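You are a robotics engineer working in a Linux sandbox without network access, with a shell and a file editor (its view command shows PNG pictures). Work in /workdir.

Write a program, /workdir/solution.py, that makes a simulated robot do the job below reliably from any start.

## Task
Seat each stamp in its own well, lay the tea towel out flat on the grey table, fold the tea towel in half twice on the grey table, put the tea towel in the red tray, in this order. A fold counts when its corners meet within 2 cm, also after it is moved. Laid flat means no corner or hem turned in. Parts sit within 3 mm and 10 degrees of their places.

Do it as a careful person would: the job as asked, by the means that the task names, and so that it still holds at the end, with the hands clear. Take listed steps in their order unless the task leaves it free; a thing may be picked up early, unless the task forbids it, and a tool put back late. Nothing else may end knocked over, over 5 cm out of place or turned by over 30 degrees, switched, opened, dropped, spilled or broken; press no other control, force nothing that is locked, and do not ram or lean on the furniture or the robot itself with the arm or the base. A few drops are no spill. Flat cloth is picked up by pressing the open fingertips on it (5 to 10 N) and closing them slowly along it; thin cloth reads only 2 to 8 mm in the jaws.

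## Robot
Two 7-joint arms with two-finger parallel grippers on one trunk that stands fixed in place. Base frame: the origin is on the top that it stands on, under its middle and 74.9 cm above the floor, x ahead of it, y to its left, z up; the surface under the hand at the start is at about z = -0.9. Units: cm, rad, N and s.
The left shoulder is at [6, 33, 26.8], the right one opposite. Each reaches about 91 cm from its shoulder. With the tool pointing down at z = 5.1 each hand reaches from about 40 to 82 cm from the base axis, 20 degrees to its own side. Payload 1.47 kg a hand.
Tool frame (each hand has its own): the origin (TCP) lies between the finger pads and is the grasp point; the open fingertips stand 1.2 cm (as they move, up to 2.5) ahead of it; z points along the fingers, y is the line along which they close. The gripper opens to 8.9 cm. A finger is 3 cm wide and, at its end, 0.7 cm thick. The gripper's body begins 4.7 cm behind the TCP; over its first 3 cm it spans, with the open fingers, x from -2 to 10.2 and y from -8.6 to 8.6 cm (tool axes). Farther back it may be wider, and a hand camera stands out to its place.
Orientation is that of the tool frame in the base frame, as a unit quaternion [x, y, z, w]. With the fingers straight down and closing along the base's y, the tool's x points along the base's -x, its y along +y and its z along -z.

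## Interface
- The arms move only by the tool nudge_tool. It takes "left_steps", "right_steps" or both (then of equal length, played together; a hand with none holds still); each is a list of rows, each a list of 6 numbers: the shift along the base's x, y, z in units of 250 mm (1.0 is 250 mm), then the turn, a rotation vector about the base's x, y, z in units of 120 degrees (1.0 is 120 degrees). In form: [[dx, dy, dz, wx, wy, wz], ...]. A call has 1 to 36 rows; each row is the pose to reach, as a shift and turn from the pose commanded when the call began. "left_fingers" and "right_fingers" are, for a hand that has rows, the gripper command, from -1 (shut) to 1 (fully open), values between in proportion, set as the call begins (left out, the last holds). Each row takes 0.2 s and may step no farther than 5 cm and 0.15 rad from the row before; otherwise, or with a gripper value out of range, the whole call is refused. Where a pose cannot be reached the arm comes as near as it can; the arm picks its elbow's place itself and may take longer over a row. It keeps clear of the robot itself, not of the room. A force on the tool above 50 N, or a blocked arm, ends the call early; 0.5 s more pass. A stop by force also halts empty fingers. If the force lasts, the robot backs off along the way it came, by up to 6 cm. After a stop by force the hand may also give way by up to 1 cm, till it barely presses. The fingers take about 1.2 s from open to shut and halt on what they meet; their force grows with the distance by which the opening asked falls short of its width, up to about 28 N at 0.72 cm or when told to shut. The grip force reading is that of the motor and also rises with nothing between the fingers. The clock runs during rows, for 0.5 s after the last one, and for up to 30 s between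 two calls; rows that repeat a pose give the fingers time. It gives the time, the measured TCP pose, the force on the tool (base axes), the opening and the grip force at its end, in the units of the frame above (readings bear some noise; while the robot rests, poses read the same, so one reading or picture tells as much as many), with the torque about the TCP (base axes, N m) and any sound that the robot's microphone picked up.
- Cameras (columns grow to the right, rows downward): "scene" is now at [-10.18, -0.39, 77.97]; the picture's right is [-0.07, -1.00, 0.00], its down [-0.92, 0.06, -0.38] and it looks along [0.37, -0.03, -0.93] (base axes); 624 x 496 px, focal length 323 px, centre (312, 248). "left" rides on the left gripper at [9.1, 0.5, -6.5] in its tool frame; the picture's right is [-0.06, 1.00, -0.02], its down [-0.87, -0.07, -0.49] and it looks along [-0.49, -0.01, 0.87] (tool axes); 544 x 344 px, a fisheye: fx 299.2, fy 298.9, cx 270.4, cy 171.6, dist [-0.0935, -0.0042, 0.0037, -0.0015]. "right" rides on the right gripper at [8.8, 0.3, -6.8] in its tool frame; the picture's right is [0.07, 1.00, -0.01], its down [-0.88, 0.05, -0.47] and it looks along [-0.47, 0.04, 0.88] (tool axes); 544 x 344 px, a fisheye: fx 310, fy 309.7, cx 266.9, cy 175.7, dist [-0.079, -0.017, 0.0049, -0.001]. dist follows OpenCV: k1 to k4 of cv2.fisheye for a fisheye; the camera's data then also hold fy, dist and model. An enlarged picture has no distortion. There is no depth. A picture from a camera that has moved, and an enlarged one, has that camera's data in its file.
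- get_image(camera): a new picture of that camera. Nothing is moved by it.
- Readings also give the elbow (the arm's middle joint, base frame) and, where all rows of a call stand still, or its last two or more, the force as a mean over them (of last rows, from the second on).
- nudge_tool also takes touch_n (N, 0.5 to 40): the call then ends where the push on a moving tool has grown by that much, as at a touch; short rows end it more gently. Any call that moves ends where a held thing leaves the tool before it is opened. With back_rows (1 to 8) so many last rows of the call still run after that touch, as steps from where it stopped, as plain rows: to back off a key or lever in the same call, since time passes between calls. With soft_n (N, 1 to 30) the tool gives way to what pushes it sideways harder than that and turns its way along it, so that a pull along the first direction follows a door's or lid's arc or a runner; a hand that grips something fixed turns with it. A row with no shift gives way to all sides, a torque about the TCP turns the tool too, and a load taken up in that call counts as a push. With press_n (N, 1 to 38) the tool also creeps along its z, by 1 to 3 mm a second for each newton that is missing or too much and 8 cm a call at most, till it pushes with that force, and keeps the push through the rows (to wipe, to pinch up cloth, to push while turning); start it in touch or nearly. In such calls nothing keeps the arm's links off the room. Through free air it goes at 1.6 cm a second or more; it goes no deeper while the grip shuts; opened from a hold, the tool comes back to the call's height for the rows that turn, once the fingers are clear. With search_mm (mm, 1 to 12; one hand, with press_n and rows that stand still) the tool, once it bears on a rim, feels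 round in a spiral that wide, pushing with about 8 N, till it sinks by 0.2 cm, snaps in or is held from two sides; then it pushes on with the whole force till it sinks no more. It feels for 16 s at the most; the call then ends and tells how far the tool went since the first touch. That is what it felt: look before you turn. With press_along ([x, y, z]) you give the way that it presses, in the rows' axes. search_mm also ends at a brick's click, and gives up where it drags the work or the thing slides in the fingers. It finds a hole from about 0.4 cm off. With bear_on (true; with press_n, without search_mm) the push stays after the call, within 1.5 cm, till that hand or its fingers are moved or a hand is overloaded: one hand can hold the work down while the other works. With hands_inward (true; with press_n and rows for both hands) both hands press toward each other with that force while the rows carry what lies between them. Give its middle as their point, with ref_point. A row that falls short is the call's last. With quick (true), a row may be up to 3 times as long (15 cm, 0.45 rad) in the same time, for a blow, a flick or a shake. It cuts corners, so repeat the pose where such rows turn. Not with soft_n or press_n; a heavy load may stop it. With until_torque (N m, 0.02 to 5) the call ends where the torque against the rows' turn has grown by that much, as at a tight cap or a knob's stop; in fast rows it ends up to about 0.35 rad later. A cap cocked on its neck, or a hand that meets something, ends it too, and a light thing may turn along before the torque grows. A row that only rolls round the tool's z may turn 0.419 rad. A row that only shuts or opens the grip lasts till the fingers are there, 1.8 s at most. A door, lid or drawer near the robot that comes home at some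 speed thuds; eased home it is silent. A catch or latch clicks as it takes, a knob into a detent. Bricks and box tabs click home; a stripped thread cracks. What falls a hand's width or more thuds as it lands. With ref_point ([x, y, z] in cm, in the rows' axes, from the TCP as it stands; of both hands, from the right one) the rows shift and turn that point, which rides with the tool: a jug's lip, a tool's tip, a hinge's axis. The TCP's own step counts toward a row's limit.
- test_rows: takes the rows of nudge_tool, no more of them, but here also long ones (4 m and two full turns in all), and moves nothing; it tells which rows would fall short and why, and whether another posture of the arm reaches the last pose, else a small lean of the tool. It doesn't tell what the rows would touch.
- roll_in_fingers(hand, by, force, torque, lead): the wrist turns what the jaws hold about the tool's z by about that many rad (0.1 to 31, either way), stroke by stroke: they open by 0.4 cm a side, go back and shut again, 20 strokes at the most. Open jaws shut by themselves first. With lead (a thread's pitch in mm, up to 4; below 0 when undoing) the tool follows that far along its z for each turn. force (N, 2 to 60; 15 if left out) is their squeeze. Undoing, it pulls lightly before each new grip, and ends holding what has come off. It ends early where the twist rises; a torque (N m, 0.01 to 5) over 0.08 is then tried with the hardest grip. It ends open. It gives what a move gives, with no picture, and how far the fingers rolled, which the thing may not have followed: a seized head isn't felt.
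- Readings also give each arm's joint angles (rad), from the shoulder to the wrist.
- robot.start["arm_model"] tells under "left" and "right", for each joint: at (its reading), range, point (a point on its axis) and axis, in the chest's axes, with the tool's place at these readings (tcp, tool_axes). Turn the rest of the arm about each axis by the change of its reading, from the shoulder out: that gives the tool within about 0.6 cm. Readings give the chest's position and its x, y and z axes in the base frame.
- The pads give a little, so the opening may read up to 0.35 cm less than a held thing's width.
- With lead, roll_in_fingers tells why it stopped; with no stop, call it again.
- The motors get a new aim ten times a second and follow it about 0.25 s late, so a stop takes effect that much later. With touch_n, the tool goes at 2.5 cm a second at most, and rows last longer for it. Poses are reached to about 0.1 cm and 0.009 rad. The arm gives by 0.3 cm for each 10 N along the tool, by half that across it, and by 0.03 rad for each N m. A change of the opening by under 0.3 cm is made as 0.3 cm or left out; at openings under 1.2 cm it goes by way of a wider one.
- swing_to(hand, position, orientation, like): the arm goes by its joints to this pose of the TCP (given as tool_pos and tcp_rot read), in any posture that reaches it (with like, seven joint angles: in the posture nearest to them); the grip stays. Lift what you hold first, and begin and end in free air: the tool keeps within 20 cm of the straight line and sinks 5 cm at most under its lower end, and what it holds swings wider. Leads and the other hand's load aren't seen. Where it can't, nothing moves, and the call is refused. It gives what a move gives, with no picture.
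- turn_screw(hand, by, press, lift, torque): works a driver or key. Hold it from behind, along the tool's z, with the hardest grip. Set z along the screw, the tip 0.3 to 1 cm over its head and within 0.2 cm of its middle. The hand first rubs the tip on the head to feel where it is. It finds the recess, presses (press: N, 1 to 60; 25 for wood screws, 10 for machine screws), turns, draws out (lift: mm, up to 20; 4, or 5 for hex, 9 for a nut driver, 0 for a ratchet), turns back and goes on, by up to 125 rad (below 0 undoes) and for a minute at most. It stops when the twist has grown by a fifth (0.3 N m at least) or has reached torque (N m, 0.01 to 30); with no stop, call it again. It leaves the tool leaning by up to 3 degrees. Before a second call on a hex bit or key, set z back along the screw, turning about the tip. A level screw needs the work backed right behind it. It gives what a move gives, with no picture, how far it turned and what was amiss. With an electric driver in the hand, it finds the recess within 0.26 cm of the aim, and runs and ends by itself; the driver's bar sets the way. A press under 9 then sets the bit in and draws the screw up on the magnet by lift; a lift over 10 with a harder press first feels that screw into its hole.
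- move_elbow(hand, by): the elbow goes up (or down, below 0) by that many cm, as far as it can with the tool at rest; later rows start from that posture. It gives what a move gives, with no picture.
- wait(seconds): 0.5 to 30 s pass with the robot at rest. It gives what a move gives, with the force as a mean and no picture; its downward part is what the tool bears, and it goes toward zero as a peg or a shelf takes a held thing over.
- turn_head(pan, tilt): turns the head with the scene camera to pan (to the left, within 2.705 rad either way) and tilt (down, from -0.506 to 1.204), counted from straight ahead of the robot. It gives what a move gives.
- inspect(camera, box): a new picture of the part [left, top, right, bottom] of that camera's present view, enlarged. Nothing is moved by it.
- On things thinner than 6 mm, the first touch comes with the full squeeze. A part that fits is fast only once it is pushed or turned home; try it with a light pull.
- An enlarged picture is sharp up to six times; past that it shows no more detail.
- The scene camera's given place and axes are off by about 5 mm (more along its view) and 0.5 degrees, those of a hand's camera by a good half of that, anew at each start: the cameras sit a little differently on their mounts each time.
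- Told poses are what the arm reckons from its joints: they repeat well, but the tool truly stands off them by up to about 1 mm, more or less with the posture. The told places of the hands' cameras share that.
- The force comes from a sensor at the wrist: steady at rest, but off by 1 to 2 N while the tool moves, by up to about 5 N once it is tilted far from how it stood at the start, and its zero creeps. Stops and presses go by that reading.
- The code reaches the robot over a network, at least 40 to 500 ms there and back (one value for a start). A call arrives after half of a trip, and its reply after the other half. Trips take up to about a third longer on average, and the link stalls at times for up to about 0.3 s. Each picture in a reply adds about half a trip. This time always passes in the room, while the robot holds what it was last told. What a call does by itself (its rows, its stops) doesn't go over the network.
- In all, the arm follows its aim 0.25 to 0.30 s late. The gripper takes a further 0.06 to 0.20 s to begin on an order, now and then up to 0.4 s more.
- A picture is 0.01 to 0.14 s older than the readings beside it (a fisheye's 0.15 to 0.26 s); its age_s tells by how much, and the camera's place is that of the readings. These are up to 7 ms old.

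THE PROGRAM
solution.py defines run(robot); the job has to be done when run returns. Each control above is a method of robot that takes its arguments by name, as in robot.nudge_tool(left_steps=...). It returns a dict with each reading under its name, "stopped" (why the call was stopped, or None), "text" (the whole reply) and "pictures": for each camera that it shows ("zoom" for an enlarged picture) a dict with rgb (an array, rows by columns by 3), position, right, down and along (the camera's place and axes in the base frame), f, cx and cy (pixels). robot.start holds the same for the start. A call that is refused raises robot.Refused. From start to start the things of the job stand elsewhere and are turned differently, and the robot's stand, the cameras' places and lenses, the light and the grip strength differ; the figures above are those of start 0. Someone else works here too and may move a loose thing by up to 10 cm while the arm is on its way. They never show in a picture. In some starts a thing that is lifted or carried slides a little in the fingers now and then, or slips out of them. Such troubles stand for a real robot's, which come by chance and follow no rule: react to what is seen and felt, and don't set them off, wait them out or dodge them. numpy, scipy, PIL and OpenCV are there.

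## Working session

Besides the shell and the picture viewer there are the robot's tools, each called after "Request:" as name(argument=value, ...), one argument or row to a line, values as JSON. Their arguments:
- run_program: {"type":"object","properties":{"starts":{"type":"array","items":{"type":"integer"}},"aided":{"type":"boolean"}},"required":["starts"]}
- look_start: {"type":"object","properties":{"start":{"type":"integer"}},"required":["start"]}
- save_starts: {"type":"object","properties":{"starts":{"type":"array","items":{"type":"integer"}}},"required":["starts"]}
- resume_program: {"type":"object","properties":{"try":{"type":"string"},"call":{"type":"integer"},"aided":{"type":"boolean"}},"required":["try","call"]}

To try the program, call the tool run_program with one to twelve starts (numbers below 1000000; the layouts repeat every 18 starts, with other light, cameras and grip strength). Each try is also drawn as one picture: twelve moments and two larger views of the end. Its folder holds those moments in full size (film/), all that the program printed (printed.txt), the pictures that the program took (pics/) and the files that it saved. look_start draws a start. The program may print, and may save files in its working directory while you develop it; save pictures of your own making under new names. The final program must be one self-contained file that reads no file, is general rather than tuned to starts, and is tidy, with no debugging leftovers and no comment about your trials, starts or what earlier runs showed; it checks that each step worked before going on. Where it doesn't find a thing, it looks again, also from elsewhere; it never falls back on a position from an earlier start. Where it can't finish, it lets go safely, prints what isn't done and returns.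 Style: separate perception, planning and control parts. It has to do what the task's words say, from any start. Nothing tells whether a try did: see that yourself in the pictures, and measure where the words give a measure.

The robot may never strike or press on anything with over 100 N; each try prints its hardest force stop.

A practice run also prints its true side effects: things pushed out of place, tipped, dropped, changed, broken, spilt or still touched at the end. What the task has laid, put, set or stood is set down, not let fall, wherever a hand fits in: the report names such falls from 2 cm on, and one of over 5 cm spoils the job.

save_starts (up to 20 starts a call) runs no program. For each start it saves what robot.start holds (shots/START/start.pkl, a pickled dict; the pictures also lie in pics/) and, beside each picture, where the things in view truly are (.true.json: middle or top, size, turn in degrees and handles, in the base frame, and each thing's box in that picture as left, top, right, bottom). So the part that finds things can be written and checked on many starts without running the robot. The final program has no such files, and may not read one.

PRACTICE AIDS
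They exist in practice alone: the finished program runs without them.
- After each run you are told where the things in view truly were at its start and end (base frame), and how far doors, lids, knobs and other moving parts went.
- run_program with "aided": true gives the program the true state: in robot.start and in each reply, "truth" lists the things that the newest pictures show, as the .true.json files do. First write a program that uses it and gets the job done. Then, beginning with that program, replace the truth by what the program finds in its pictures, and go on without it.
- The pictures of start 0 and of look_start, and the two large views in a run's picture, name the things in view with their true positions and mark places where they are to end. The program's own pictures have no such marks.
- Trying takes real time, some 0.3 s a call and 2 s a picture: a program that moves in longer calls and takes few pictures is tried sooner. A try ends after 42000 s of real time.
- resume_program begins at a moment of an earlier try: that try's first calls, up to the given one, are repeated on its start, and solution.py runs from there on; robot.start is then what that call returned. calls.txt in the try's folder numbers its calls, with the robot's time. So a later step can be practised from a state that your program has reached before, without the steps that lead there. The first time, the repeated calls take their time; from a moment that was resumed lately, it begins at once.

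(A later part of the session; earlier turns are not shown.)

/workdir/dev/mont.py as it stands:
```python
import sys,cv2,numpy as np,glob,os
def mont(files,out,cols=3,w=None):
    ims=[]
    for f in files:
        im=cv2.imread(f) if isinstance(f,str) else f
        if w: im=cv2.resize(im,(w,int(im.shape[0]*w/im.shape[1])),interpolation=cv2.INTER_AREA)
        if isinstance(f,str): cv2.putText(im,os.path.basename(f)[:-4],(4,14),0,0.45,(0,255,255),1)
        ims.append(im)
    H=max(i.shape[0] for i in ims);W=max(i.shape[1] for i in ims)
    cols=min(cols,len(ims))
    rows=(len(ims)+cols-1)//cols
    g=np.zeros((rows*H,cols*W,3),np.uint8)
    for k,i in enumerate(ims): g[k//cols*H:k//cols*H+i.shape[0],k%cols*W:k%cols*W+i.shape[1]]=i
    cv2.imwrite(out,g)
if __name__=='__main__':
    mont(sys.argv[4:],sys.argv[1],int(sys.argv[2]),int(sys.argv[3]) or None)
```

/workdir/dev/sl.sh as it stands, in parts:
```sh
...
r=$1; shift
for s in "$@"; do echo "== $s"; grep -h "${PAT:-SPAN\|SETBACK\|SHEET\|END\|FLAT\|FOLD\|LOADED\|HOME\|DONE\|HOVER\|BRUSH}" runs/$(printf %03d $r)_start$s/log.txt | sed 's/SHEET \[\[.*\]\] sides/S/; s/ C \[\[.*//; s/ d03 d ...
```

Request:
run_program(
  starts=[36,37,39,41,43,44,45,46,47,48,50,51],
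  aided=true,
)

```text
start 36: the program ran to its end; ended at 861 s after 541 calls; force stops 0; side effects: none; picture: runs/039_start36/film.png
truly, at the start (base frame, cm): yellow star stamp middle [43.3, -37.0, 1.5], turned -107.0 degrees; green triangle stamp middle [55.4, -27.8, 0.9], turned 21.0 degrees; red round stamp middle [46.7, -48.6, 1.5], turned -44.0 degrees; blue square stamp middle [51.2, -38.5, 1.5], turned 173.0 degrees; teal hexagon stamp middle [43.4, -27.2, 1.2], turned -131.0 degrees; pink heart stamp middle [43.1, -43.0, 1.5], turned -142.0 degrees; tea towel middle [33.8, -5.0, 1.4], its own corners [[20.1, -6.8, -0.8], [34.8, -9.8, -0.8], [43.3, 0.2, -0.8], [29.3, -6.7, 5.5]], 21% lying open; grey table top [21.6, -2.6, -0.9], turned -93.0 degrees; red tray top [43.3, 22.5, -0.5], turned -76.0 degrees; grey project board middle [39.6, -37.8, -0.4], turned 75.0 degrees; wooden stamp holder middle [33.4, -36.2, 0.4], turned 75.0 degrees; red tray middle [43.3, 22.5, 0.6], turned 104.0 degrees
truly, at the end (base frame, cm): yellow star stamp middle [29.9, -40.9, 2.0], turned -140.0 degrees; green triangle stamp middle [30.5, -35.8, 2.0], turned 77.0 degrees; red round stamp middle [32.2, -31.1, 2.0], turned -40.0 degrees; blue square stamp middle [34.6, -42.0, 2.0], turned 166.0 degrees; teal hexagon stamp middle [35.8, -37.1, 2.0], turned -104.0 degrees; pink heart stamp middle [37.1, -32.3, 2.0], turned 76.0 degrees; tea towel middle [45.4, 23.6, -0.1], its own corners [[56.9, 17.7, 0.2], [56.7, 18.7, -0.4], [56.6, 18.2, -0.4], [56.9, 18.1, -0.3]], 26% lying open; grey table top [21.6, -2.6, -0.9], turned -93.0 degrees; red tray top [43.4, 22.6, -0.5], turned -76.0 degrees; red tray middle [43.4, 22.6, 0.6], turned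 104.0 degrees; grey project board middle [39.8, -37.7, -0.4], turned 76.0 degrees; wooden stamp holder middle [33.4, -36.6, 0.4], turned 76.0 degrees
All steps are done.

start 37: the program ran to its end; ended at 984 s after 560 calls; force stops 0; side effects: none; picture: runs/039_start37/film.png
truly, at the start (base frame, cm): yellow star stamp middle [42.1, -38.3, 2.0], turned 102.0 degrees; green triangle stamp middle [56.6, -28.7, 1.4], turned -71.0 degrees; red round stamp middle [44.3, -45.3, 2.0], turned 54.0 degrees; blue square stamp middle [47.6, -29.3, 2.0], turned 0.0 degrees; teal hexagon stamp middle [41.4, -30.6, 2.0], turned 18.0 degrees; pink heart stamp middle [54.4, -41.9, 2.0], turned 113.0 degrees; tea towel middle [36.3, 5.9, 1.3], its own corners [[22.9, 2.3, -0.5], [39.0, 1.6, -0.5], [46.1, 12.9, -0.5], [31.4, 5.8, 3.9]], 23% lying open; grey table top [19.7, -2.9, -0.6], turned -90.0 degrees; red tray top [38.5, 32.2, -0.2], turned -90.0 degrees; wooden stamp holder middle [32.7, -39.7, 1.1], turned 102.0 degrees; grey project board middle [39.2, -38.3, -0.1], turned 102.0 degrees
truly, at the end (base frame, cm): yellow star stamp middle [30.9, -45.8, 3.0], turned 101.0 degrees; green triangle stamp middle [30.2, -39.5, 3.0], turned -19.0 degrees; red round stamp middle [28.8, -34.5, 3.0], turned 56.0 degrees; blue square stamp middle [36.7, -44.7, 3.0], turned 11.0 degrees; teal hexagon stamp middle [35.5, -39.1, 3.0], turned 42.0 degrees; pink heart stamp middle [34.5, -33.5, 3.0], turned 100.0 degrees; tea towel middle [39.8, 32.9, 0.2], its own corners [[49.0, 24.6, 0.8], [49.3, 25.0, -0.1], [49.2, 24.8, 0.0], [49.9, 25.5, -0.1]], 25% lying open; grey table top [19.7, -2.9, -0.6], turned -90.0 degrees; red tray top [38.4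, 32.7, -0.2], turned -90.0 degrees; red tray middle [38.4, 32.7, 0.8], turned 90.0 degrees; grey project board middle [39.2, -38.3, -0.1], turned 102.0 degrees; wooden stamp holder middle [32.8, -39.6, 1.1], turned 101.0 degrees
All steps are done.

start 39: the program ran to its end; ended at 437 s after 287 calls; force stops 0; side effects: none; picture: runs/039_start39/film.png
truly, at the start (base frame, cm): yellow star stamp middle [42.0, -31.4, 2.3], turned 24.0 degrees; green triangle stamp middle [45.5, -36.9, 2.3], turned -91.0 degrees; red round stamp middle [42.4, -50.4, 2.0], turned -88.0 degrees; blue square stamp middle [41.7, -42.7, 2.3], turned 169.0 degrees; teal hexagon stamp middle [51.8, -30.4, 2.3], turned -17.0 degrees; pink heart stamp middle [49.0, -47.4, 2.3], turned 177.0 degrees; tea towel middle [38.0, -3.7, 1.7], its own corners [[25.7, -9.8, -0.1], [41.3, -8.3, -0.1], [44.9, 5.1, -0.1], [31.4, 1.8, 0.3]], 26% lying open; grey table top [17.4, -5.0, -0.2], turned -89.0 degrees; red tray top [36.5, 29.9, 0.2], turned -86.0 degrees; grey project board middle [38.0, -38.6, 0.3], turned 89.0 degrees; wooden stamp holder middle [31.7, -38.5, 1.3], turned 89.0 degrees; red tray middle [36.5, 29.9, 1.3], turned 94.0 degrees
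truly, at the end (base frame, cm): yellow star stamp middle [28.7, -43.7, 3.0], turned 16.0 degrees; green triangle stamp middle [29.1, -37.9, 3.0], turned -30.0 degrees; red round stamp middle [49.9, -39.4, 1.8], turned -84.0 degrees; blue square stamp middle [34.2, -44.0, 3.2], turned 179.0 degrees; teal hexagon stamp middle [34.3, -38.5, 3.2], turned -31.0 degrees; pink heart stamp middle [34.6, -33.0, 3.2], turned 88.0 degrees; tea towel middle [38.0, -3.7, 1.7], its own corners [[25.7, -9.8, -0.1], [41.3, -8.3, -0.1], [44.9, 5.1, -0.1], [31.4, 1.8, 0.3]], 26% lying open; grey table top [17.4, -5.0, -0.2], turned -89.0 degrees; red tray top [36.5, 29.9, 0.2], turned -86.0 degrees; red tray middle [36.5, 29.9, 1.3], turned 94.0 degrees; grey project board middle [38.0, -38.6, 0.3], turned 89.0 degrees; wooden stamp holder middle [31.7, -38.5, 1.3], turned 89.0 degrees; dauber middle [42.8, 68.6, 2.5], turned -89.0 degrees
Gave up: not seated: round.
Not done: seat the stamps, lay the towel out flat, fold it once, fold it again, put it in the tray.

start 41: the program ran to its end; ended at 1727 s after 1091 calls; force stops 0; side effects: none; picture: runs/039_start41/film.png
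truly, at the start (base frame, cm): yellow star stamp middle [42.9, -33.9, 1.7], turned 98.0 degrees; green triangle stamp middle [46.4, -44.1, 1.7], turned -27.0 degrees; red round stamp middle [44.5, -38.9, 1.7], turned 155.0 degrees; blue square stamp middle [51.3, -44.1, 1.7], turned 30.0 degrees; teal hexagon stamp middle [52.2, -35.2, 1.7], turned 96.0 degrees; pink heart stamp middle [54.3, -46.7, 1.7], turned -57.0 degrees; tea towel middle [31.9, -6.5, 0.9], its own corners [[17.9, -12.1, -0.9], [33.5, -11.4, -0.8], [42.2, 0.8, -0.9], [24.5, -0.9, -0.7]], 26% lying open; grey table top [18.4, -6.3, -0.9], turned -90.0 degrees; red tray top [38.6, 23.5, -0.5], turned -103.0 degrees; wooden stamp holder middle [31.3, -43.0, 0.8], turned 105.0 degrees; grey project board middle [38.4, -41.1, -0.4], turned 105.0 degrees; red tray middle [38.6, 23.5, 0.6], turned 77.0 degrees
truly, at the end (base frame, cm): yellow star stamp middle [29.0, -49.1, 2.7], turned 99.0 degrees; green triangle stamp middle [28.4, -42.8, 2.7], turned -21.0 degrees; red round stamp middle [27.4, -37.7, 2.7], turned 150.0 degrees; blue square stamp middle [34.8, -48.2, 2.7], turned 9.0 degrees; teal hexagon stamp middle [33.7, -42.5, 2.7], turned 98.0 degrees; pink heart stamp middle [33.0, -36.9, 2.7], turned 99.0 degrees; tea towel middle [42.1, 23.1, -0.2], its own corners [[49.6, 12.9, -0.4], [49.9, 12.9, -0.2], [48.7, 13.3, 0.0], [50.1, 13.8, -0.4]], 26% lying open; grey table top [18.4, -6.3, -0.9], turned -90.0 degrees; red tray top [38.7, 23.6, -0.5], turned -103.0 degrees; red tray middle [38.7, 23.6, 0.6], turned 77.0 degrees; grey project board middle [38.5, -41.1, -0.4], turned 105.0 degrees; wooden stamp holder middle [31.1, -42.9, 0.8], turned 99.0 degrees; dauber middle [44.9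, 66.9, 1.7], turned -90.0 degrees
Starting over with the towel: the towel does not come to the table's edge.
Starting over with the towel: the towel did not open.
Starting over with the towel: the hands would meet.
All steps are done.

start 43: the program ran to its end; ended at 848 s after 556 calls; force stops 0; side effects: none; picture: runs/039_start43/film.png
truly, at the start (base frame, cm): yellow star stamp middle [44.4, -30.9, 1.7], turned -177.0 degrees; green triangle stamp middle [55.9, -26.2, 1.0], turned 146.0 degrees; red round stamp middle [43.6, -37.9, 1.7], turned -130.0 degrees; blue square stamp middle [54.2, -35.8, 1.7], turned 77.0 degrees; teal hexagon stamp middle [44.0, -42.8, 1.7], turned 8.0 degrees; pink heart stamp middle [51.0, -41.8, 1.7], turned 76.0 degrees; tea towel middle [31.4, -1.1, 1.5], its own corners [[18.7, -6.5, -0.7], [34.3, -5.1, -0.7], [39.2, 7.2, -0.7], [26.7, 3.7, -0.7]], 20% lying open; grey table top [20.1, -3.5, -0.8], turned -87.0 degrees; red tray top [39.9, 23.5, -0.4], turned -104.0 degrees; wooden stamp holder middle [33.4, -39.0, 0.5], turned 98.0 degrees; grey project board middle [40.4, -38.0, -0.2], turned 98.0 degrees; red tray middle [39.9, 23.5, 0.6], turned 76.0 degrees
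truly, at the end (base frame, cm): yellow star stamp middle [31.5, -44.5, 2.2], turned 170.0 degrees; green triangle stamp middle [30.2, -39.4, 2.2], turned 98.0 degrees; red round stamp middle [30.1, -34.2, 2.2], turned -128.0 degrees; blue square stamp middle [36.5, -43.7, 2.2], turned 98.0 degrees; teal hexagon stamp middle [35.8, -38.7, 2.2], turned -22.0 degrees; pink heart stamp middle [35.1, -33.6, 2.2], turned 98.0 degrees; tea towel middle [41.9, 23.3, 0.0], its own corners [[49.7, 13.5, 0.3], [50.6, 13.7, -0.3], [50.0, 13.2, -0.3], [49.7, 13.5, 0.0]], 26% lying open; grey table top [20.1, -3.5, -0.8], turned -87.0 degrees; red tray top [39.8, 23.7, -0.4], turned -103.0 degrees; red tray middle [39.8, 23.7, 0.6], turned 77.0 degrees; grey project board middle [40.0, -38.1, -0.2], turned 98.0 degrees; wooden stamp holder middle [33.3, -39.0, 0.5], turned 98.0 degrees
All steps are done.

start 44: the program ran to its end; ended at 618 s after 350 calls; force stops 0; side effects: none; picture: runs/039_start44/film.png
truly, at the start (base frame, cm): yellow star stamp middle [42.7, -35.4, 2.4], turned 15.0 degrees; green triangle stamp middle [50.7, -36.9, 2.4], turned -59.0 degrees; red round stamp middle [40.7, -50.2, 2.4], turned 71.0 degrees; blue square stamp middle [52.8, -48.7, 2.4], turned -66.0 degrees; teal hexagon stamp middle [52.9, -41.2, 2.4], turned -31.0 degrees; pink heart stamp middle [42.9, -42.4, 2.4], turned 65.0 degrees; tea towel middle [35.5, -10.5, 1.9], its own corners [[22.3, -14.1, -0.1], [34.6, -16.2, 0.0], [44.3, -2.9, -0.1], [31.0, -3.8, 0.0]], 21% lying open; grey table top [21.2, -6.4, -0.2], turned -93.0 degrees; red tray top [42.2, 23.5, 0.2], turned -103.0 degrees; wooden stamp holder middle [32.5, -41.5, 1.5], turned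 87.0 degrees; grey project board middle [39.6, -41.9, 0.3], turned 87.0 degrees; red tray middle [42.2, 23.5, 1.2], turned 77.0 degrees
truly, at the end (base frame, cm): yellow star stamp middle [44.7, -43.3, 2.4], turned 4.0 degrees; green triangle stamp middle [30.1, -40.8, 3.4], turned -40.0 degrees; red round stamp middle [30.7, -35.5, 3.4], turned 62.0 degrees; blue square stamp middle [34.3, -47.5, 3.4], turned -100.0 degrees; teal hexagon stamp middle [35.2, -42.0, 3.4], turned -37.0 degrees; pink heart stamp middle [36.3, -36.4, 3.4], turned 80.0 degrees; tea towel middle [35.5, -10.5, 1.9], its own corners [[22.3, -14.1, -0.1], [34.6, -16.2, 0.0], [44.3, -2.9, -0.1], [31.0, -3.8, 0.0]], 21% lying open; grey table top [21.2, -6.4, -0.2], turned -93.0 degrees; red tray top [42.2, 23.5, 0.2], turned -103.0 degrees; red tray middle [42.2, 23.5, 1.2], turned 77.0 degrees; grey project board middle [39.7, -41.9, 0.3], turned 87.0 degrees; wooden stamp holder middle [32.5, -41.5, 1.5], turned 80.0 degrees; dauber middle [52.4, 64.9, 2.5], turned -93.0 degrees
Gave up: not seated: star.
Not done: seat the stamps, lay the towel out flat, fold it once, fold it again, put it in the tray.

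start 45: the program ran to its end; ended at 996 s after 602 calls; force stops 0; side effects: none; picture: runs/039_start45/film.png
truly, at the start (base frame, cm): yellow star stamp middle [48.2, -24.7, 2.1], turned 135.0 degrees; green triangle stamp middle [41.2, -26.3, 2.1], turned -85.0 degrees; red round stamp middle [41.3, -38.6, 2.1], turned -21.0 degrees; blue square stamp middle [48.0, -33.7, 2.1], turned 98.0 degrees; teal hexagon stamp middle [44.2, -20.2, 1.9], turned 154.0 degrees; pink heart stamp middle [51.8, -38.6, 2.1], turned 177.0 degrees; tea towel middle [40.8, 6.3, 1.6], its own corners [[27.7, 0.5, -0.3], [43.6, 2.3, -0.3], [49.1, 14.1, -0.3], [34.0, 6.7, 1.8]], 21% lying open; grey table top [19.3, 3.1, -0.4], turned -90.0 degrees; red tray top [42.4, 31.9, 0.0], turned -87.0 degrees; grey project board middle [38.2, -31.7, 0.2], turned 92.0 degrees; wooden stamp holder middle [31.3, -31.9, 1.0], turned 92.0 degrees; red tray middle [42.4, 31.9, 1.1], turned 93.0 degrees
truly, at the end (base frame, cm): yellow star stamp middle [28.7, -37.5, 2.7], turned 164.0 degrees; green triangle stamp middle [28.8, -31.5, 2.7], turned -28.0 degrees; red round stamp middle [28.3, -26.7, 2.7], turned -24.0 degrees; blue square stamp middle [33.9, -37.1, 2.7], turned 92.0 degrees; teal hexagon stamp middle [33.7, -31.9, 2.7], turned 153.0 degrees; pink heart stamp middle [33.6, -26.6, 2.7], turned 94.0 degrees; tea towel middle [44.0, 33.2, 0.7], its own corners [[52.6, 25.5, 1.3], [54.1, 26.8, 0.4], [54.0, 24.8, 1.0], [54.4, 25.9, 1.6]], 26% lying open; grey table top [19.3, 3.1, -0.4], turned -90.0 degrees; red tray top [42.4, 32.2, 0.0], turned -87.0 degrees; red tray middle [42.4, 32.2, 1.1], turned 93.0 degrees; grey project board middle [38.1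, -31.6, 0.2], turned 92.0 degrees; wooden stamp holder middle [31.2, -32.0, 1.0], turned 92.0 degrees
All steps are done.

start 46: the program ran to its end; ended at 1001 s after 593 calls; force stops 0; side effects: none; picture: runs/039_start46/film.png
truly, at the start (base frame, cm): yellow star stamp middle [60.6, -44.5, 1.6], turned 72.0 degrees; green triangle stamp middle [60.0, -30.2, 1.6], turned -23.0 degrees; red round stamp middle [51.4, -46.2, 1.6], turned -124.0 degrees; blue square stamp middle [57.8, -39.1, 1.6], turned -34.0 degrees; teal hexagon stamp middle [52.4, -29.2, 1.6], turned -177.0 degrees; pink heart stamp middle [49.3, -36.0, 1.6], turned 121.0 degrees; tea towel middle [38.3, -5.8, 1.1], its own corners [[25.5, -11.7, -0.7], [41.1, -10.2, -0.7], [46.4, 2.0, -0.7], [30.9, -7.3, 2.4]], 23% lying open; grey table top [23.0, -2.7, -0.8], turned -86.0 degrees; red tray top [43.1, 31.4, -0.4], turned -85.0 degrees; wooden stamp holder middle [38.4, -35.7, 0.4], turned 86.0 degrees; grey project board middle [45.7, -36.2, -0.3], turned 86.0 degrees; red tray middle [43.1, 31.4, 0.8], turned 95.0 degrees
truly, at the end (base frame, cm): yellow star stamp middle [35.1, -40.3, 2.1], turned 84.0 degrees; green triangle stamp middle [36.1, -34.8, 2.1], turned -35.0 degrees; red round stamp middle [36.2, -30.1, 2.1], turned -120.0 degrees; blue square stamp middle [40.4, -40.8, 2.1], turned -5.0 degrees; teal hexagon stamp middle [40.9, -35.6, 2.1], turned -155.0 degrees; pink heart stamp middle [41.4, -30.6, 2.1], turned 85.0 degrees; tea towel middle [45.7, 31.8, 0.0], its own corners [[56.1, 24.6, 0.5], [56.4, 24.6, -0.3], [56.3, 24.7, -0.1], [56.3, 24.9, 0.1]], 24% lying open; grey table top [23.0, -2.7, -0.8], turned -86.0 degrees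; red tray top [43.1, 31.1, -0.4], turned -85.0 degrees; red tray middle [43.1, 31.1, 0.8], turned 95.0 degrees; grey project board middle [45.7, -36.1, -0.3], turned 86.0 degrees; wooden stamp holder middle [38.3, -35.4, 0.4], turned 85.0 degrees
All steps are done.

start 47: the program ran to its end; ended at 852 s after 561 calls; force stops 0; side effects: none; picture: runs/039_start47/film.png
truly, at the start (base frame, cm): yellow star stamp middle [49.7, -28.0, 1.8], turned -87.0 degrees; green triangle stamp middle [57.1, -26.5, 1.2], turned -95.0 degrees; red round stamp middle [53.4, -33.3, 1.8], turned -140.0 degrees; blue square stamp middle [58.0, -39.8, 1.5], turned -6.0 degrees; teal hexagon stamp middle [45.0, -45.9, 1.8], turned -116.0 degrees; pink heart stamp middle [52.8, -46.5, 1.8], turned -138.0 degrees; tea towel middle [40.4, 1.9, 1.1], its own corners [[26.6, -3.9, -0.8], [42.4, -3.5, -0.8], [48.3, 9.5, -0.8], [38.3, 7.2, -0.8]], 24% lying open; grey table top [21.0, -2.4, -0.9], turned -89.0 degrees; red tray top [40.6, 27.5, -0.5], turned -87.0 degrees; wooden stamp holder middle [33.3, -38.5, 0.7], turned 97.0 degrees; grey project board middle [40.6, -37.6, -0.4], turned 97.0 degrees; red tray middle [40.6, 27.5, 0.6], turned 93.0 degrees
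truly, at the end (base frame, cm): yellow star stamp middle [31.4, -45.0, 2.7], turned -119.0 degrees; green triangle stamp middle [30.9, -39.6, 2.7], turned -143.0 degrees; red round stamp middle [29.7, -33.4, 2.7], turned -138.0 degrees; blue square stamp middle [36.9, -44.2, 2.5], turned 7.0 degrees; teal hexagon stamp middle [36.1, -38.3, 2.5], turned -143.0 degrees; pink heart stamp middle [35.5, -32.6, 2.5], turned 98.0 degrees; tea towel middle [43.0, 28.5, 0.0], its own corners [[40.1, 27.1, 0.0], [52.5, 20.9, -0.4], [51.9, 20.5, -0.3], [47.7, 20.8, 1.3]], 24% lying open; grey table top [21.0, -2.4, -0.9], turned -89.0 degrees; red tray top [40.7, 27.9, -0.5], turned -88.0 degrees; red tray middle [40.7, 27.9, 0.6], turned 92.0 degrees; grey project board middle [40.6, -37.8, -0.4], turned 97.0 degrees; wooden stamp holder middle [33.3, -38.8, 0.7], turned 97.0 degrees
All steps are done.

start 48: the program ran to its end; ended at 1002 s after 546 calls; force stops 0; side effects: none; picture: runs/039_start48/film.png
truly, at the start (base frame, cm): yellow star stamp middle [43.6, -39.9, 1.9], turned -104.0 degrees; green triangle stamp middle [41.3, -45.0, 1.9], turned 110.0 degrees; red round stamp middle [52.2, -32.1, 1.9], turned -37.0 degrees; blue square stamp middle [44.5, -32.2, 1.9], turned -144.0 degrees; teal hexagon stamp middle [42.1, -25.1, 1.4], turned -91.0 degrees; pink heart stamp middle [52.1, -46.2, 1.9], turned -150.0 degrees; tea towel middle [32.8, -1.4, 1.5], its own corners [[19.0, -5.0, -0.4], [34.6, -5.8, -0.4], [42.3, 4.7, -0.4], [25.2, -0.3, 3.3]], 21% lying open; grey table top [19.5, -2.0, -0.5], turned -89.0 degrees; red tray top [38.7, 29.9, -0.1], turned -80.0 degrees; grey project board middle [39.7, -37.2, 0.0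], turned 90.0 degrees; wooden stamp holder middle [32.7, -37.2, 0.7], turned 90.0 degrees; red tray middle [38.7, 29.9, 1.0], turned 100.0 degrees
truly, at the end (base frame, cm): yellow star stamp middle [30.4, -43.0, 2.5], turned -126.0 degrees; green triangle stamp middle [29.6, -37.6, 2.5], turned 90.0 degrees; red round stamp middle [30.2, -32.4, 2.5], turned -34.0 degrees; blue square stamp middle [35.4, -43.0, 2.5], turned 179.0 degrees; teal hexagon stamp middle [35.4, -37.7, 2.5], turned -90.0 degrees; pink heart stamp middle [35.6, -32.4, 2.5], turned 89.0 degrees; tea towel middle [40.2, 30.6, 0.3], its own corners [[50.4, 24.3, 0.6], [51.3, 24.8, 0.0], [51.4, 24.3, 0.1], [51.2, 25.2, 0.4]], 26% lying open; grey table top [19.5, -2.0, -0.5], turned -89.0 degrees; red tray top [38.7, 30.1, -0.1], turned -80.0 degrees; red tray middle [38.7, 30.1, 1.0], turned 100.0 degrees; grey project board middle [39.7, -37.3, 0.0], turned 90.0 degrees; wooden stamp holder middle [32.8, -37.6, 0.7], turned 89.0 degrees
All steps are done.

start 50: the program ran to its end; ended at 701 s after 412 calls; force stops 0; side effects: none; picture: runs/039_start50/film.png
truly, at the start (base frame, cm): yellow star stamp middle [52.0, -43.4, 1.9], turned 55.0 degrees; green triangle stamp middle [57.9, -30.7, 1.6], turned -86.0 degrees; red round stamp middle [47.4, -36.3, 1.9], turned 131.0 degrees; blue square stamp middle [44.8, -45.6, 1.9], turned 125.0 degrees; teal hexagon stamp middle [44.6, -25.6, 1.6], turned -101.0 degrees; pink heart stamp middle [59.1, -43.7, 1.3], turned -51.0 degrees; tea towel middle [37.9, -5.7, 1.8], its own corners [[24.2, -10.5, -0.4], [37.0, -12.1, -0.4], [45.7, 2.8, -0.4], [30.7, -5.2, 2.7]], 21% lying open; grey table top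 [20.7, -3.6, -0.5], turned -87.0 degrees; red tray top [42.4, 28.7, -0.1], turned -81.0 degrees; wooden stamp holder middle [35.5, -37.3, 0.8], turned 93.0 degrees; grey project board middle [42.2, -36.9, 0.0], turned 93.0 degrees; red tray middle [42.4, 28.7, 1.0], turned 99.0 degrees
truly, at the end (base frame, cm): yellow star stamp middle [32.2, -41.9, 2.5], turned 20.0 degrees; green triangle stamp middle [32.2, -37.5, 2.5], turned -149.0 degrees; red round stamp middle [32.0, -32.0, 2.5], turned 126.0 degrees; blue square stamp middle [37.1, -42.0, 2.5], turned 92.0 degrees; teal hexagon stamp middle [37.1, -36.9, 2.5], turned -87.0 degrees; pink heart stamp middle [37.1, -31.9, 2.5], turned 92.0 degrees; tea towel middle [37.9, -5.7, 1.8], its own corners [[24.2, -10.5, -0.4], [37.0, -12.1, -0.4], [45.7, 2.8, -0.4], [30.7, -5.2, 2.7]], 21% lying open; grey table top [20.7, -3.6, -0.5], turned -87.0 degrees; red tray top [42.4, 28.7, -0.1], turned -81.0 degrees; red tray middle [42.4, 28.7, 1.0], turned 99.0 degrees; grey project board middle [41.5, -36.4, 0.0], turned 92.0 degrees; wooden stamp holder middle [34.6, -37.0, 0.8], turned 92.0 degrees
Gave up: not seated: star.
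Not done: seat the stamps, lay the towel out flat, fold it once, fold it again, put it in the tray.

start 51: the program ran to its end; ended at 944 s after 565 calls; force stops 0; side effects: none; picture: runs/039_start51/film.png
truly, at the start (base frame, cm): yellow star stamp middle [46.9, -37.9, 1.7], turned -151.0 degrees; green triangle stamp middle [38.2, -45.7, 1.7], turned 178.0 degrees; red round stamp middle [47.9, -31.8, 1.7], turned 8.0 degrees; blue square stamp middle [53.9, -25.6, 1.1], turned 77.0 degrees; teal hexagon stamp middle [41.2, -42.7, 1.7], turned 38.0 degrees; pink heart stamp middle [48.6, -45.3, 1.7], turned 43.0 degrees; tea towel middle [38.5, -3.6, 1.1], its own corners [[25.8, -8.2, -0.7], [42.1, -8.1, -0.7], [46.7, 4.8, -0.7], [31.6, 3.5, -0.5]], 24% lying open; grey table top [18.8, 0.0, -0.8], turned -91.0 degrees; red tray top [43.5, 27.6, -0.4], turned -90.0 degrees; wooden stamp holder middle [31.9, -34.7, 0.5], turned 83.0 degrees; grey project board middle [38.6, -35.6, -0.3], turned 83.0 degrees
truly, at the end (base frame, cm): yellow star stamp middle [28.5, -39.6, 2.3], turned -133.0 degrees; green triangle stamp middle [29.3, -34.9, 2.3], turned -157.0 degrees; red round stamp middle [29.7, -29.0, 2.3], turned 8.0 degrees; blue square stamp middle [33.5, -40.3, 2.3], turned 82.0 degrees; teal hexagon stamp middle [34.3, -35.0, 2.3], turned 23.0 degrees; pink heart stamp middle [35.0, -29.8, 2.3], turned 82.0 degrees; tea towel middle [45.6, 27.5, 0.2], its own corners [[54.4, 20.2, 0.4], [55.9, 21.0, -0.2], [56.3, 19.9, -0.3], [56.1, 20.2, 0.0]], 26% lying open; grey table top [18.8, 0.0, -0.8], turned -91.0 degrees; red tray top [43.4, 27.5, -0.4], turned -90.0 degrees; red tray middle [43.4, 27.5, 0.8],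 turned 90.0 degrees; grey project board middle [38.3, -35.5, -0.3], turned 83.0 degrees; wooden stamp holder middle [31.7, -34.7, 0.5], turned 83.0 degrees
All steps are done.
```

```bash
cd /workdir; PAT='PICK\|SEAT\|SETBACK\|SHORT\|STOP' sh dev/sl.sh 39 39 44 50 | sed 's/\[[0-9]*\] //' | tr '\n' ';' | sed 's/==/\n==/g'; echo; cat src/c_stamps.py; sed -n 25,80p src/f_plan.py
```

```text
== 39;PICK triangle [ 44.9 -36.8 1.7] 1.6;SEAT True [ 0.0 -0.0 0.2];PICK round [ 42.4 -50.3 1.5] 1.6;STOP stopped in row 15 (right hand): the held thing left the tool;SETBACK stopped in row 15 (right hand): the held thing left the tool ['_seat', '_carry', '_move', 'move'];PICK star [ 42.0 -31.6 1.8] 1.6;SEAT True [-0.0 0.0 0.6];PICK hexagon [ 51.8 -30.4 1.7] 1.6;SEAT True [-0.0 0.0 0.6];PICK square [ 41.5 -45.6 1.7] 1.6;SEAT True [-0.0 0.0 0.5];PICK heart [ 49.0 -47.4 1.8 ] 1.6;SEAT True [0.0 0.0 0.6];SETBACK not seated: round ['run', 'work', 'run'];
== 44;PICK triangle [ 50.2 -37.1 2.0] 1.6;SEAT True [ 0.0 -0.0 0.8 ];PICK round [ 40.6 -50.2 2. ] 1.6;SEAT True [ 0.0 -0.0 0.7];PICK star [ 45.5 -36.7 2.1] 1.6;STOP stopped in row 2 (right hand): it sank and bears again, or is held from two sides;SEAT True [-0.1 0.0 0.8];PICK hexagon [ 52.9 -41.3 2.1] 1.6;SEAT True [0.0 0.0 0.7];PICK heart [ 42.7 -42.4 2.0] 1.6;SEAT True [-0.0 -0.0 0.4];PICK square [ 52.7 -48.6 2.1] 1.6;SEAT True [-0. 0.0 0.6];PICK star [ 28.9 -46.3 3.1 ] 1.6;PICK star [ 44.5 -43.0 2. ] 1.6;SEAT True [ 0.0 -0.1 0.4 ];PICK star [ 28.7 -46.5 3.2] 1.6;PICK star [ 44.6 -43.1 1.9] 1.6;SEAT True [-0.0 -0.1 0.4 ];PICK star [ 28.8 -46.6 3.3] 1.6;SETBACK not seated: star ['run', 'work', 'run'];
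== 50;PICK triangle [ 57.2 -30.5 1.0] 1.4;SEAT True [-0.4 -0.1 0.0];PICK star [ 52.1 -43.4 1.1] 1.4;SEAT True [-0.0 0.4 0.2];PICK round [ 46.8 -36.1 1.0] 1.4;STOP stopped in row 2 (right hand): it sank and bears again, or is held from two sides;SEAT True [-0.1 -0.0 0.1];PICK hexagon [ 44.4 -25.5 0.7] 1.4;STOP stopped in row 2 (right hand): it sank and bears again, or is held from two sides;SEAT True [-0.1 -0.0 0.1];PICK heart [ 59.2 -43.3 0.3] 1.4;SEAT True [-0.0 -0.0 0.5];PICK square [ 44.2 -45.5 1.0] 1.4;SEAT True [-1. -0.4 0.1];SHORT right [ 36.9 -41.9 8.6] None at [ 36.5 -41.6 8.2] -0.0 shift _let_go;SETBACK the stamp has moved ['run', '_pick'];SETBACK the stamp has moved ['run', '_pick'];SETBACK the stamp has moved ['run', '_pick'];SETBACK the stamp has moved ['run', '_pick'];SETBACK the stamp has moved ['run', '_pick'];SETBACK not seated: star ['run', 'work', 'run'];
# ======================================================================================
# Perception: stamps and wells
# ======================================================================================

class Shape:
    """The outline of a well of the usual size, about the axis of its stamp's knob."""

    def __init__(self, name, polygon, symmetry, colour):
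        self.name, self.period, self.colour = name, 2 * np.pi / symmetry, np.array(colour)
        self.perimeter = norm(polygon - np.roll(polygon, 1, 0)).sum()
        self.area = abs(cross(polygon, np.roll(polygon, 1, 0)).sum()) / 2
        inside = cv2.fillPoly(np.zeros((801, 801), np.uint8), [np.int32(polygon[:, ::-1] * 1600 + 6400)], 1, shift=4)
        field = ndi.distance_transform_edt(1 - inside) - ndi.distance_transform_edt(inside) + inside
        self._field = ndi.gaussian_filter(field / 100, 1.5)

    def distance(self, points):
        """How far the points lie outside the outline."""
        return ndi.map_coordinates(self._field, np.moveaxis(points * 100 + 400, -1, 0), order=1, mode="nearest")


def regular(radii):
    return direction(np.arange(len(radii)) * 2 * np.pi / len(radii)) * np.array(radii)[:, None]


HALF_HEART = np.array([[1.94, 0], [0.11, 1.65], [-0.71, 1.96], [-1.43, 1.66], [-1.77, 0.97], [-1.59, 0.37], [-1.24, 0]])
SHAPES = (
    Shape("round", regular([1.8] * 48), 48, (0.36, 0.8)),
    Shape("triangle", regular([2.32] * 3), 3, (0.15, -0.33)),
    Shape("star", regular([2.11, 1.17] * 5), 5, (0.72, 0.1)),
    Shape("heart", np.vstack([HALF_HEART, HALF_HEART[-2:0:-1] * (1, -1)]), 1, (0.07, 0.35)),
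    Shape("hexagon", regular([2.024] * 6), 6, (-0.27, -0.48)),
    Shape("square", regular([2.213] * 4), 4, (-0.46, -0.24)),
)
WOOD = np.array([0.46, 0.22])
OTHER_COLOURS = [WOOD, (0.62, 0.36), (0.26, 0.2), (0.0, 0.0)]
PLAY = 0.07           # a stamp's outline lies this far inside that of its well
BASE_HEIGHT = 1.25    # from a stamp's foot to its coloured face
KNOB_HEIGHT = 2.55    # from there to its top
WELL_DEPTH = 0.72

Sighting = namedtuple("Sighting", "camera points")


class Face(namedtuple("Face", "centre yaw lean scale support")):
    """Where a well's mouth or a stamp's coloured face is, and the share of its outline that was seen."""

    @property
    def axes(self):
        return tool_axes(self.yaw, self.lean) * (1, -1, -1)

    @property
    def up(self):
        return self.axes[:, 2]

    def meet(self, camera, points):
        """Where the lines of sight through the points meet the face's plane."""
        sight, up = points - camera, self.up
        return camera + sight * ((self.centre - camera) @ up / (sight @ up))[..., None]

    def misses(self, shape, sighting, play):
        own = (self.meet(*sighting) - self.centre) @ self.axes[:, :2]
        return (shape.distance(own / self.scale) + play) * self.scale


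def match_face(shape, sighting, scale, play, reach):
    """A first guess at the level face whose outline passes through most of the points."""
    points = sighting.points[::1 + len(sighting.points) // 90]
    middle = np.array(cv2.minEnclosingCircle(points[:, :2].astype(np.float32))[0])
    ticks = np.arange(-reach, reach + 0.01, 0.1)
    centres = middle + np.stack(np.meshgrid(ticks, ticks), -1).reshape(-1, 2)
    yaws = np.arange(0, shape.period, 0.09)
    misses = np.array([shape.distance(turned(points[:, :2] - centres[:, None], -yaw) / scale) + play for yaw in yaws])
    scores = (np.exp(-(misses / 0.1) ** 2) - 0.5 * (misses > 0.2)).sum(-1)
    i, j = np.unravel_index(scores.argmax(), scores.shape)
    return Face(at(centres[j], points[0, 2]), yaws[i], np.zeros(2), scale, 0.0)


def fit_face(shape, sightings, guess, play, height=0.001, lean=0.001, scale=0.001):
    """Refine a guess on outlines seen from one or more places; the last three are its uncertainties."""
    def face(v):
        return Face(guess.centre + v[:3], guess.yaw + v[3], guess.lean + v[4:6], guess.scale + v[6], 0.0)

    def misses(v):
        return np.concatenate([face(v).misses(shape, sighting, play) for sighting in sightings])

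    def residuals(v, tolerance):
        m = misses(v)
        return np.r_[m / np.hypot(1, m / tolerance) / 0.06, v / (9, 9, height, 0.3, lean, lean, scale)]

    values = np.zeros(7)
    for tolerance in (0.12, 0.04):
        values = least_squares(residuals, values, args=(tolerance,), method="lm", max_nfev=400, xtol=1e-5).x
    seen = (np.abs(misses(values)) < 0.035).sum() * 0.05 / len(sightings)
    return face(values)._replace(support=seen / shape.perimeter / guess.scale)


def find_holder(plan, allowed):
    """The outline of the wooden holder, or None."""
    warm = allowed & plan.seen & (plan.yellow > 0.15) & (plan.red > 0.09) & (plan.red < 0.37)
    wood = largest(plan.opened(plan.closed(warm, 0.3), 0.3))
    wood = largest(plan.opened(ndi.binary_fill_holes(plan.closed(wood, 1.6)), 3.5))
    return Box.around(plan.xy[wood]) if plan.area(wood) > 80 else None


def board_under(holder):
    """The board is nearly as grey as the table, but its cleats keep the holder at its near end."""
    return Box(holder.centre + 7.3 * direction(holder.yaw), np.array([33.0, 21.4]), holder.yaw)


def find_wells(plan, holder=None):
    """The empty wells that are in full view, by shape: in the holder's top if that is known, else level."""
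    warm = plan.shown & (plan.yellow + plan.red > 0.2)
    top = ndi.maximum_filter(plan.blurred(plan.light * warm, 0.3), int(4.5 / plan.cell))
    wood = plan.grown(warm & (plan.light > 0.6 * top), -0.1)
    level = plan.blurred(plan.light * wood, 0.5) / (plan.blurred(wood, 0.5) + 1e-9)
    dark = plan.shown & (warm | ~plan.seen) & ((plan.light < 0.74 * level) | ~plan.grown(wood, 0.5))
    wells = {}
    for part in plan.parts(plan.opened(dark, 0.06), 5, 15):
        sighting = Sighting(plan.view.position, at(plan.outline(part, 0.05), plan.z))
        fits = []
        for shape in SHAPES:
            scale = np.sqrt(plan.area(part) / shape.area)
            if 0.85 < scale < 1.15:
                guess = match_face(shape, sighting, scale, plan.cell / 2, 0.2)
                fits.append((np.abs(guess.misses(shape, sighting, plan.cell / 2)).mean(), shape, guess))
        if fits:
            _, shape, guess = min(fits, key=lambda fit: fit[0])
            if holder:
                guess = guess._replace(centre=holder.meet(sighting.camera, guess.centre), lean=holder.lean)
            well = fit_face(shape, [sighting], guess, plan.cell / 2, scale=0.1)
            if well.support > 0.7 and np.abs(well.misses(shape, sighting, plan.cell / 2)).mean() < 0.05:
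                wells[shape] = well
    return wells


def colour_classes(plan):
    """For each cell the index of the nearest colour: those of the stamps first, then wood and the rest."""
    colours = [shape.colour for shape in SHAPES] + OTHER_COLOURS
    nearest = np.argmin([np.hypot(plan.yellow - yellow, plan.red - red) for yellow, red in colours], 0)
    return np.where(plan.seen, nearest, -1)


def find_stamps(plan, allowed, scale):
    """The stamps in a wide view. The towel's print has their colours, but cream around it and no knob."""
    classes = colour_classes(plan)
    wood = plan.opened(plan.seen & (plan.yellow > 0.27) & (plan.red > 0.05) & (plan.red < 0.42), 0.3)
    cream = plan.opened((plan.yellow > 0.05) & (plan.yellow < 0.22) & (np.abs(plan.red) < 0.08), 0.25)
    likely = (plan.blurred(wood, 1.0) > 0.03) & (plan.blurred(cream & allowed, 1.0) < 0.15)
    stamps = {}
    for i, shape in enumerate(SHAPES):
        mask = plan.opened(allowed & (classes == i), 0.15)
        strength = plan.blurred(mask * unlike_wood(plan, shape) ** 2, 1.1) * likely
        place = at(plan.xy[np.unravel_index(strength.argmax(), strength.shape)], plan.z)
        sighting = sight_stamp(Plan(plan.view, place, 3.5, 0.04, plan.grey, False), shape)
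        if strength.max() > 0.008 and sighting:
            face = fit_face(shape, [sighting], match_face(shape, sighting, scale, PLAY, 0.8), PLAY, lean=0.1, scale=0.03)
            if face.support > 0.2:
                stamps[shape] = face
    return stamps


def unlike_wood(plan, shape):
    return (np.dstack([plan.yellow, plan.red]) - WOOD) @ unit(shape.colour - WOOD)


def sight_stamp(plan, shape):
    """The outline of what is seen of the stamp's coloured face, or None."""
    rough = plan.opened(colour_classes(plan) == SHAPES.index(shape), 0.08)
    if plan.area(rough) < 0.6:
        return None
    purity, colours = unlike_wood(plan, shape), plan.blurred(np.dstack([plan.yellow, plan.red]), 0.015)
    own = np.median(colours[rough & (purity >= np.sort(purity[rough])[-int(1.5 / plan.cell ** 2):][0])], 0)
    mask = plan.seen & np.any([norm(colours - gloss * own) < (0.09 + 0.11 * norm(own)) * gloss ** 2
                               for gloss in (1.0, 0.85, 0.72)], 0)
    parts = plan.parts(plan.opened(plan.closed(mask, 0.03), 0.05), 0.25)
    if not parts:
        return None
    return Sighting(plan.view.position, at(np.vstack([plan.outline(part, 0.05) for part in parts]), plan.z))


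def locate_stamp(shape, sightings, scale):
    """The stamp's face, with its height and lean, from two or more sightings that agree; else None."""
    if len(sightings) < 2 or None in sightings:
        return None
    guesses = [match_face(shape, sighting, scale, PLAY, 0.6) for sighting in sightings]
    levels = [fit_face(shape, sightings, guess, PLAY, height=0.5, scale=0.01) for guess in guesses]
    level = max(levels, key=lambda fit: fit.support)
    starts = [level] + [level._replace(lean=0.2 * direction(way * np.pi / 2)) for way in range(4)]
    leant = [fit_face(shape, sightings, start, PLAY, height=0.5, lean=0.3, scale=0.01) for start in starts]
    face = max(leant, key=lambda fit: fit.support)
    if norm(face.lean) < 0.1 or face.support < 1.12 * level.support:
        face = level
    agreeing = sum(np.mean(np.abs(face.misses(shape, sighting, PLAY)) < 0.05) > 0.25 for sighting in sightings)
    return face if agreeing > 1 else None


def sits_in_well(face, holder):
    """Within the holder's outline a stamp can be level and this low only in a well."""
    ahead, aside, height = (face.centre - holder.centre) @ holder.axes / holder.scale
    return abs(ahead) < 5 and abs(aside) < 8 and abs(height - BASE_HEIGHT + WELL_DEPTH) < 0.28 and norm(face.lean) < 0.15


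def calibrate(sightings):
    """From wells seen in several views of one camera: its error on its mount, and where the wells are."""
    shapes = [shape for shape in SHAPES if sum(shape in wells for _, wells in sightings) > 1]
    marks = [(view, shapes.index(shape), view.project(well.centre))
             for view, wells in sightings for shape, well in wells.items() if shape in shapes]

    def residuals(v):
        places = v[6:].reshape(-1, 3)
        misses = [(view.corrected(v[:6]).project(places[i]) - pixel) / view.focal / 0.0015 for view, i, pixel in marks]
        return np.r_[np.ravel(misses), v[:3] / 0.25, v[3:6] / 0.005]

    start = [np.mean([wells[shape].centre for _, wells in sightings if shape in wells], 0) for shape in shapes]
    fit = least_squares(residuals, np.r_[np.zeros(6), np.ravel(start)])
    return fit.x[:6], dict(zip(shapes, fit.x[6:].reshape(-1, 3))), np.sqrt(np.mean(fit.fun ** 2))


def holder_face(places, sightings, error):
    """The holder's top, through the mouths of its wells."""
    points = np.array(list(places.values()))
    spread = points - points.mean(0)
    slope = np.linalg.solve(spread[:, :2].T @ spread[:, :2] + np.eye(2), spread[:, :2].T @ spread[:, 2])
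    scales = [well.scale * (view.corrected(error).position - places[shape])[2] / (view.position - well.centre)[2]
              for view, wells in sightings for shape, well in wells.items() if shape in places]
    return Face(points.mean(0), 0.0, slope, np.median(scales), 1.0)


class Hold(namedtuple("Hold", "hand offset axes")):
    """The tool's position and axes as seen from the face of the stamp that it holds."""

    def pose(self, face, rise=0.0):
        """The tool's pose that has the stamp at face, or so much above it."""
        return exact_pose(self.hand, face.centre + face.axes @ (self.offset + rise * UP), face.axes @ self.axes)

    def face(self, position, axes, scale):
        """Where the stamp is while the tool stands so."""
        own = axes @ self.axes.T
        return Face(position - own @ self.offset, *yaw_and_lean(own * (1, -1, -1)), scale, 0.0)


def plan_hold(hand, shape, stamp, goal):
    """A hold that turns the wrist least and leaves the arm room at both ends, and which like yaw counts."""
    turn = wrap(goal.yaw - stamp.yaw, shape.period)
    yaw = turn - np.clip(turn, -1.9, 1.9)
    needs = []
    for face, own in ((goal, yaw), (stamp, yaw - turn)):
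        wanted = reach_lean(hand, at(face.centre[:2] - 24 * face.lean, 9.0))
        needs.append(np.clip(wanted @ direction(own), -0.25, 0.25))
    lean = direction(yaw) * max(needs, key=abs)
    hold = Hold(hand, GRASP_HEIGHT * UP, goal.axes.T @ tool_axes(yaw, goal.lean + lean))
    return hold, stamp._replace(yaw=goal.yaw - turn)


def low_detour(start, goal, knobs):
    """The turning point of a short way that takes a stamp past all knobs, or None."""
    ticks = np.arange(-12, 12.1, 1.0)
    turns = (start + goal) / 2 + np.stack(np.meshgrid(ticks, ticks), -1).reshape(-1, 2)
    turns = turns[turns[:, 0] >= min(start[0], goal[0])]
    shares = np.linspace(0, 1, 30)[:, None, None]
    ways = np.concatenate([start + (turns - start) * shares, goal + (turns - goal) * shares])
    room = np.min([np.full(len(turns), 4.4)] + [norm(ways - knob).min(0) for knob in knobs], 0)
    best = np.argmax(room - 0.02 * (norm(turns - start) + norm(turns - goal)))
    return turns[best] if room[best] > 3.6 else None


def knobs_around(shape, stamps):
    return [face.centre[:2] for other, face in stamps.items() if other is not shape]


def awkwardness(shape, stamps, wells, holder):
    """Ranks the stamps: first those that can be carried low, and near wells before the far ones hide them."""
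    if shape not in wells:
        return 2, norm(stamps[shape].centre - holder.centre)
    hemmed_in = low_detour(stamps[shape].centre[:2], wells[shape].centre[:2], knobs_around(shape, stamps)) is None
    ahead, aside = (wells[shape].centre - holder.centre) @ holder.axes[:, :2]
    return int(hemmed_in), ahead + 0.3 * abs(aside)
```

```bash
cd /workdir && python3 dev/vw.py 39 39,44,50 'right' 7 270 -7: && grep -h "SEAT\|PICK" runs/039_start{39,44,50}/log.txt | cut -c1-60 | awk '{printf "%s; ", $0}' | sed 's/ t=[0-9]*//g; s/  */ /g'
```

```text
21
[50] PICK triangle [ 44.94 -36.81 1.73] 1.6; [52] SEAT True [ 0.03 -0.03 0.21]; [73] PICK round [ 42.41 -50.38 1.55] 1.6; [113] PICK star [ 42.07 -31.61 1.83] 1.6; [115] SEAT True [-0.06 0.02 0.65]; [158] PICK hexagon [ 51.87 -30.4 1.76] 1.6; [160] SEAT True [-0.02 0.04 0.62]; [204] PICK square [ 41.52 -45.66 1.75] 1.6; [206] SEAT True [-0.03 0.02 0.59]; [249] PICK heart [ 49.06 -47.46 1.8 ] 1.6; [251] SEAT True [0.01 0.01 0.61]; [50] PICK triangle [ 50.22 -37.19 2.06] 1.68; [52] SEAT True [ 0.07 -0.06 0.8 ]; [73] PICK round [ 40.67 -50.21 2. ] 1.68; [75] SEAT True [ 0.01 -0.04 0.72]; [96] PICK star [ 45.52 -36.7 2.12] 1.68; [99] SEAT True [-0.11 0.08 0.87]; [126] PICK hexagon [ 52.91 -41.33 2.16] 1.68; [129] SEAT True [0.04 0.05 0.76]; [163] PICK heart [ 42.76 -42.45 2.09] 1.68; [166] SEAT True [-0.06 -0.08 0.47]; [195] PICK square [ 52.77 -48.67 2.12] 1.65; [198] SEAT True [-0. 0.04 0.63]; [224] PICK star [ 28.91 -46.35 3.1 ] 1.68; [249] PICK star [ 44.57 -43.06 2. ] 1.65; [252] SEAT True [ 0.05 -0.13 0.4 ]; [278] PICK star [ 28.79 -46.53 3.26] 1.65; [303] PICK star [ 44.68 -43.15 1.98] 1.65; [306] SEAT True [-0.01 -0.14 0.4 ]; [332] PICK star [ 28.8 -46.68 3.34] 1.65; [53] PICK triangle [ 57.2 -30.53 1.09] 1.48; [56] SEAT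 True [-0.42 -0.18 0.08]; [79] PICK star [ 52.13 -43.46 1.15] 1.48; [82] SEAT True [-0.03 0.42 0.21]; [108] PICK round [ 46.89 -36.16 1.05] 1.44; [111] SEAT True [-0.16 -0.05 0.15]; [150] PICK hexagon [ 44.42 -25.57 0.79] 1.44; [153] SEAT True [-0.14 -0.06 0.18]; [181] PICK heart [ 59.21 -43.35 0.32] 1.48; [184] SEAT True [-0.03 -0.05 0.56]; [223] PICK square [ 44.28 -45.5 1.08] 1.44; [226] SEAT True [-1. -0.41 0.16]; 
```

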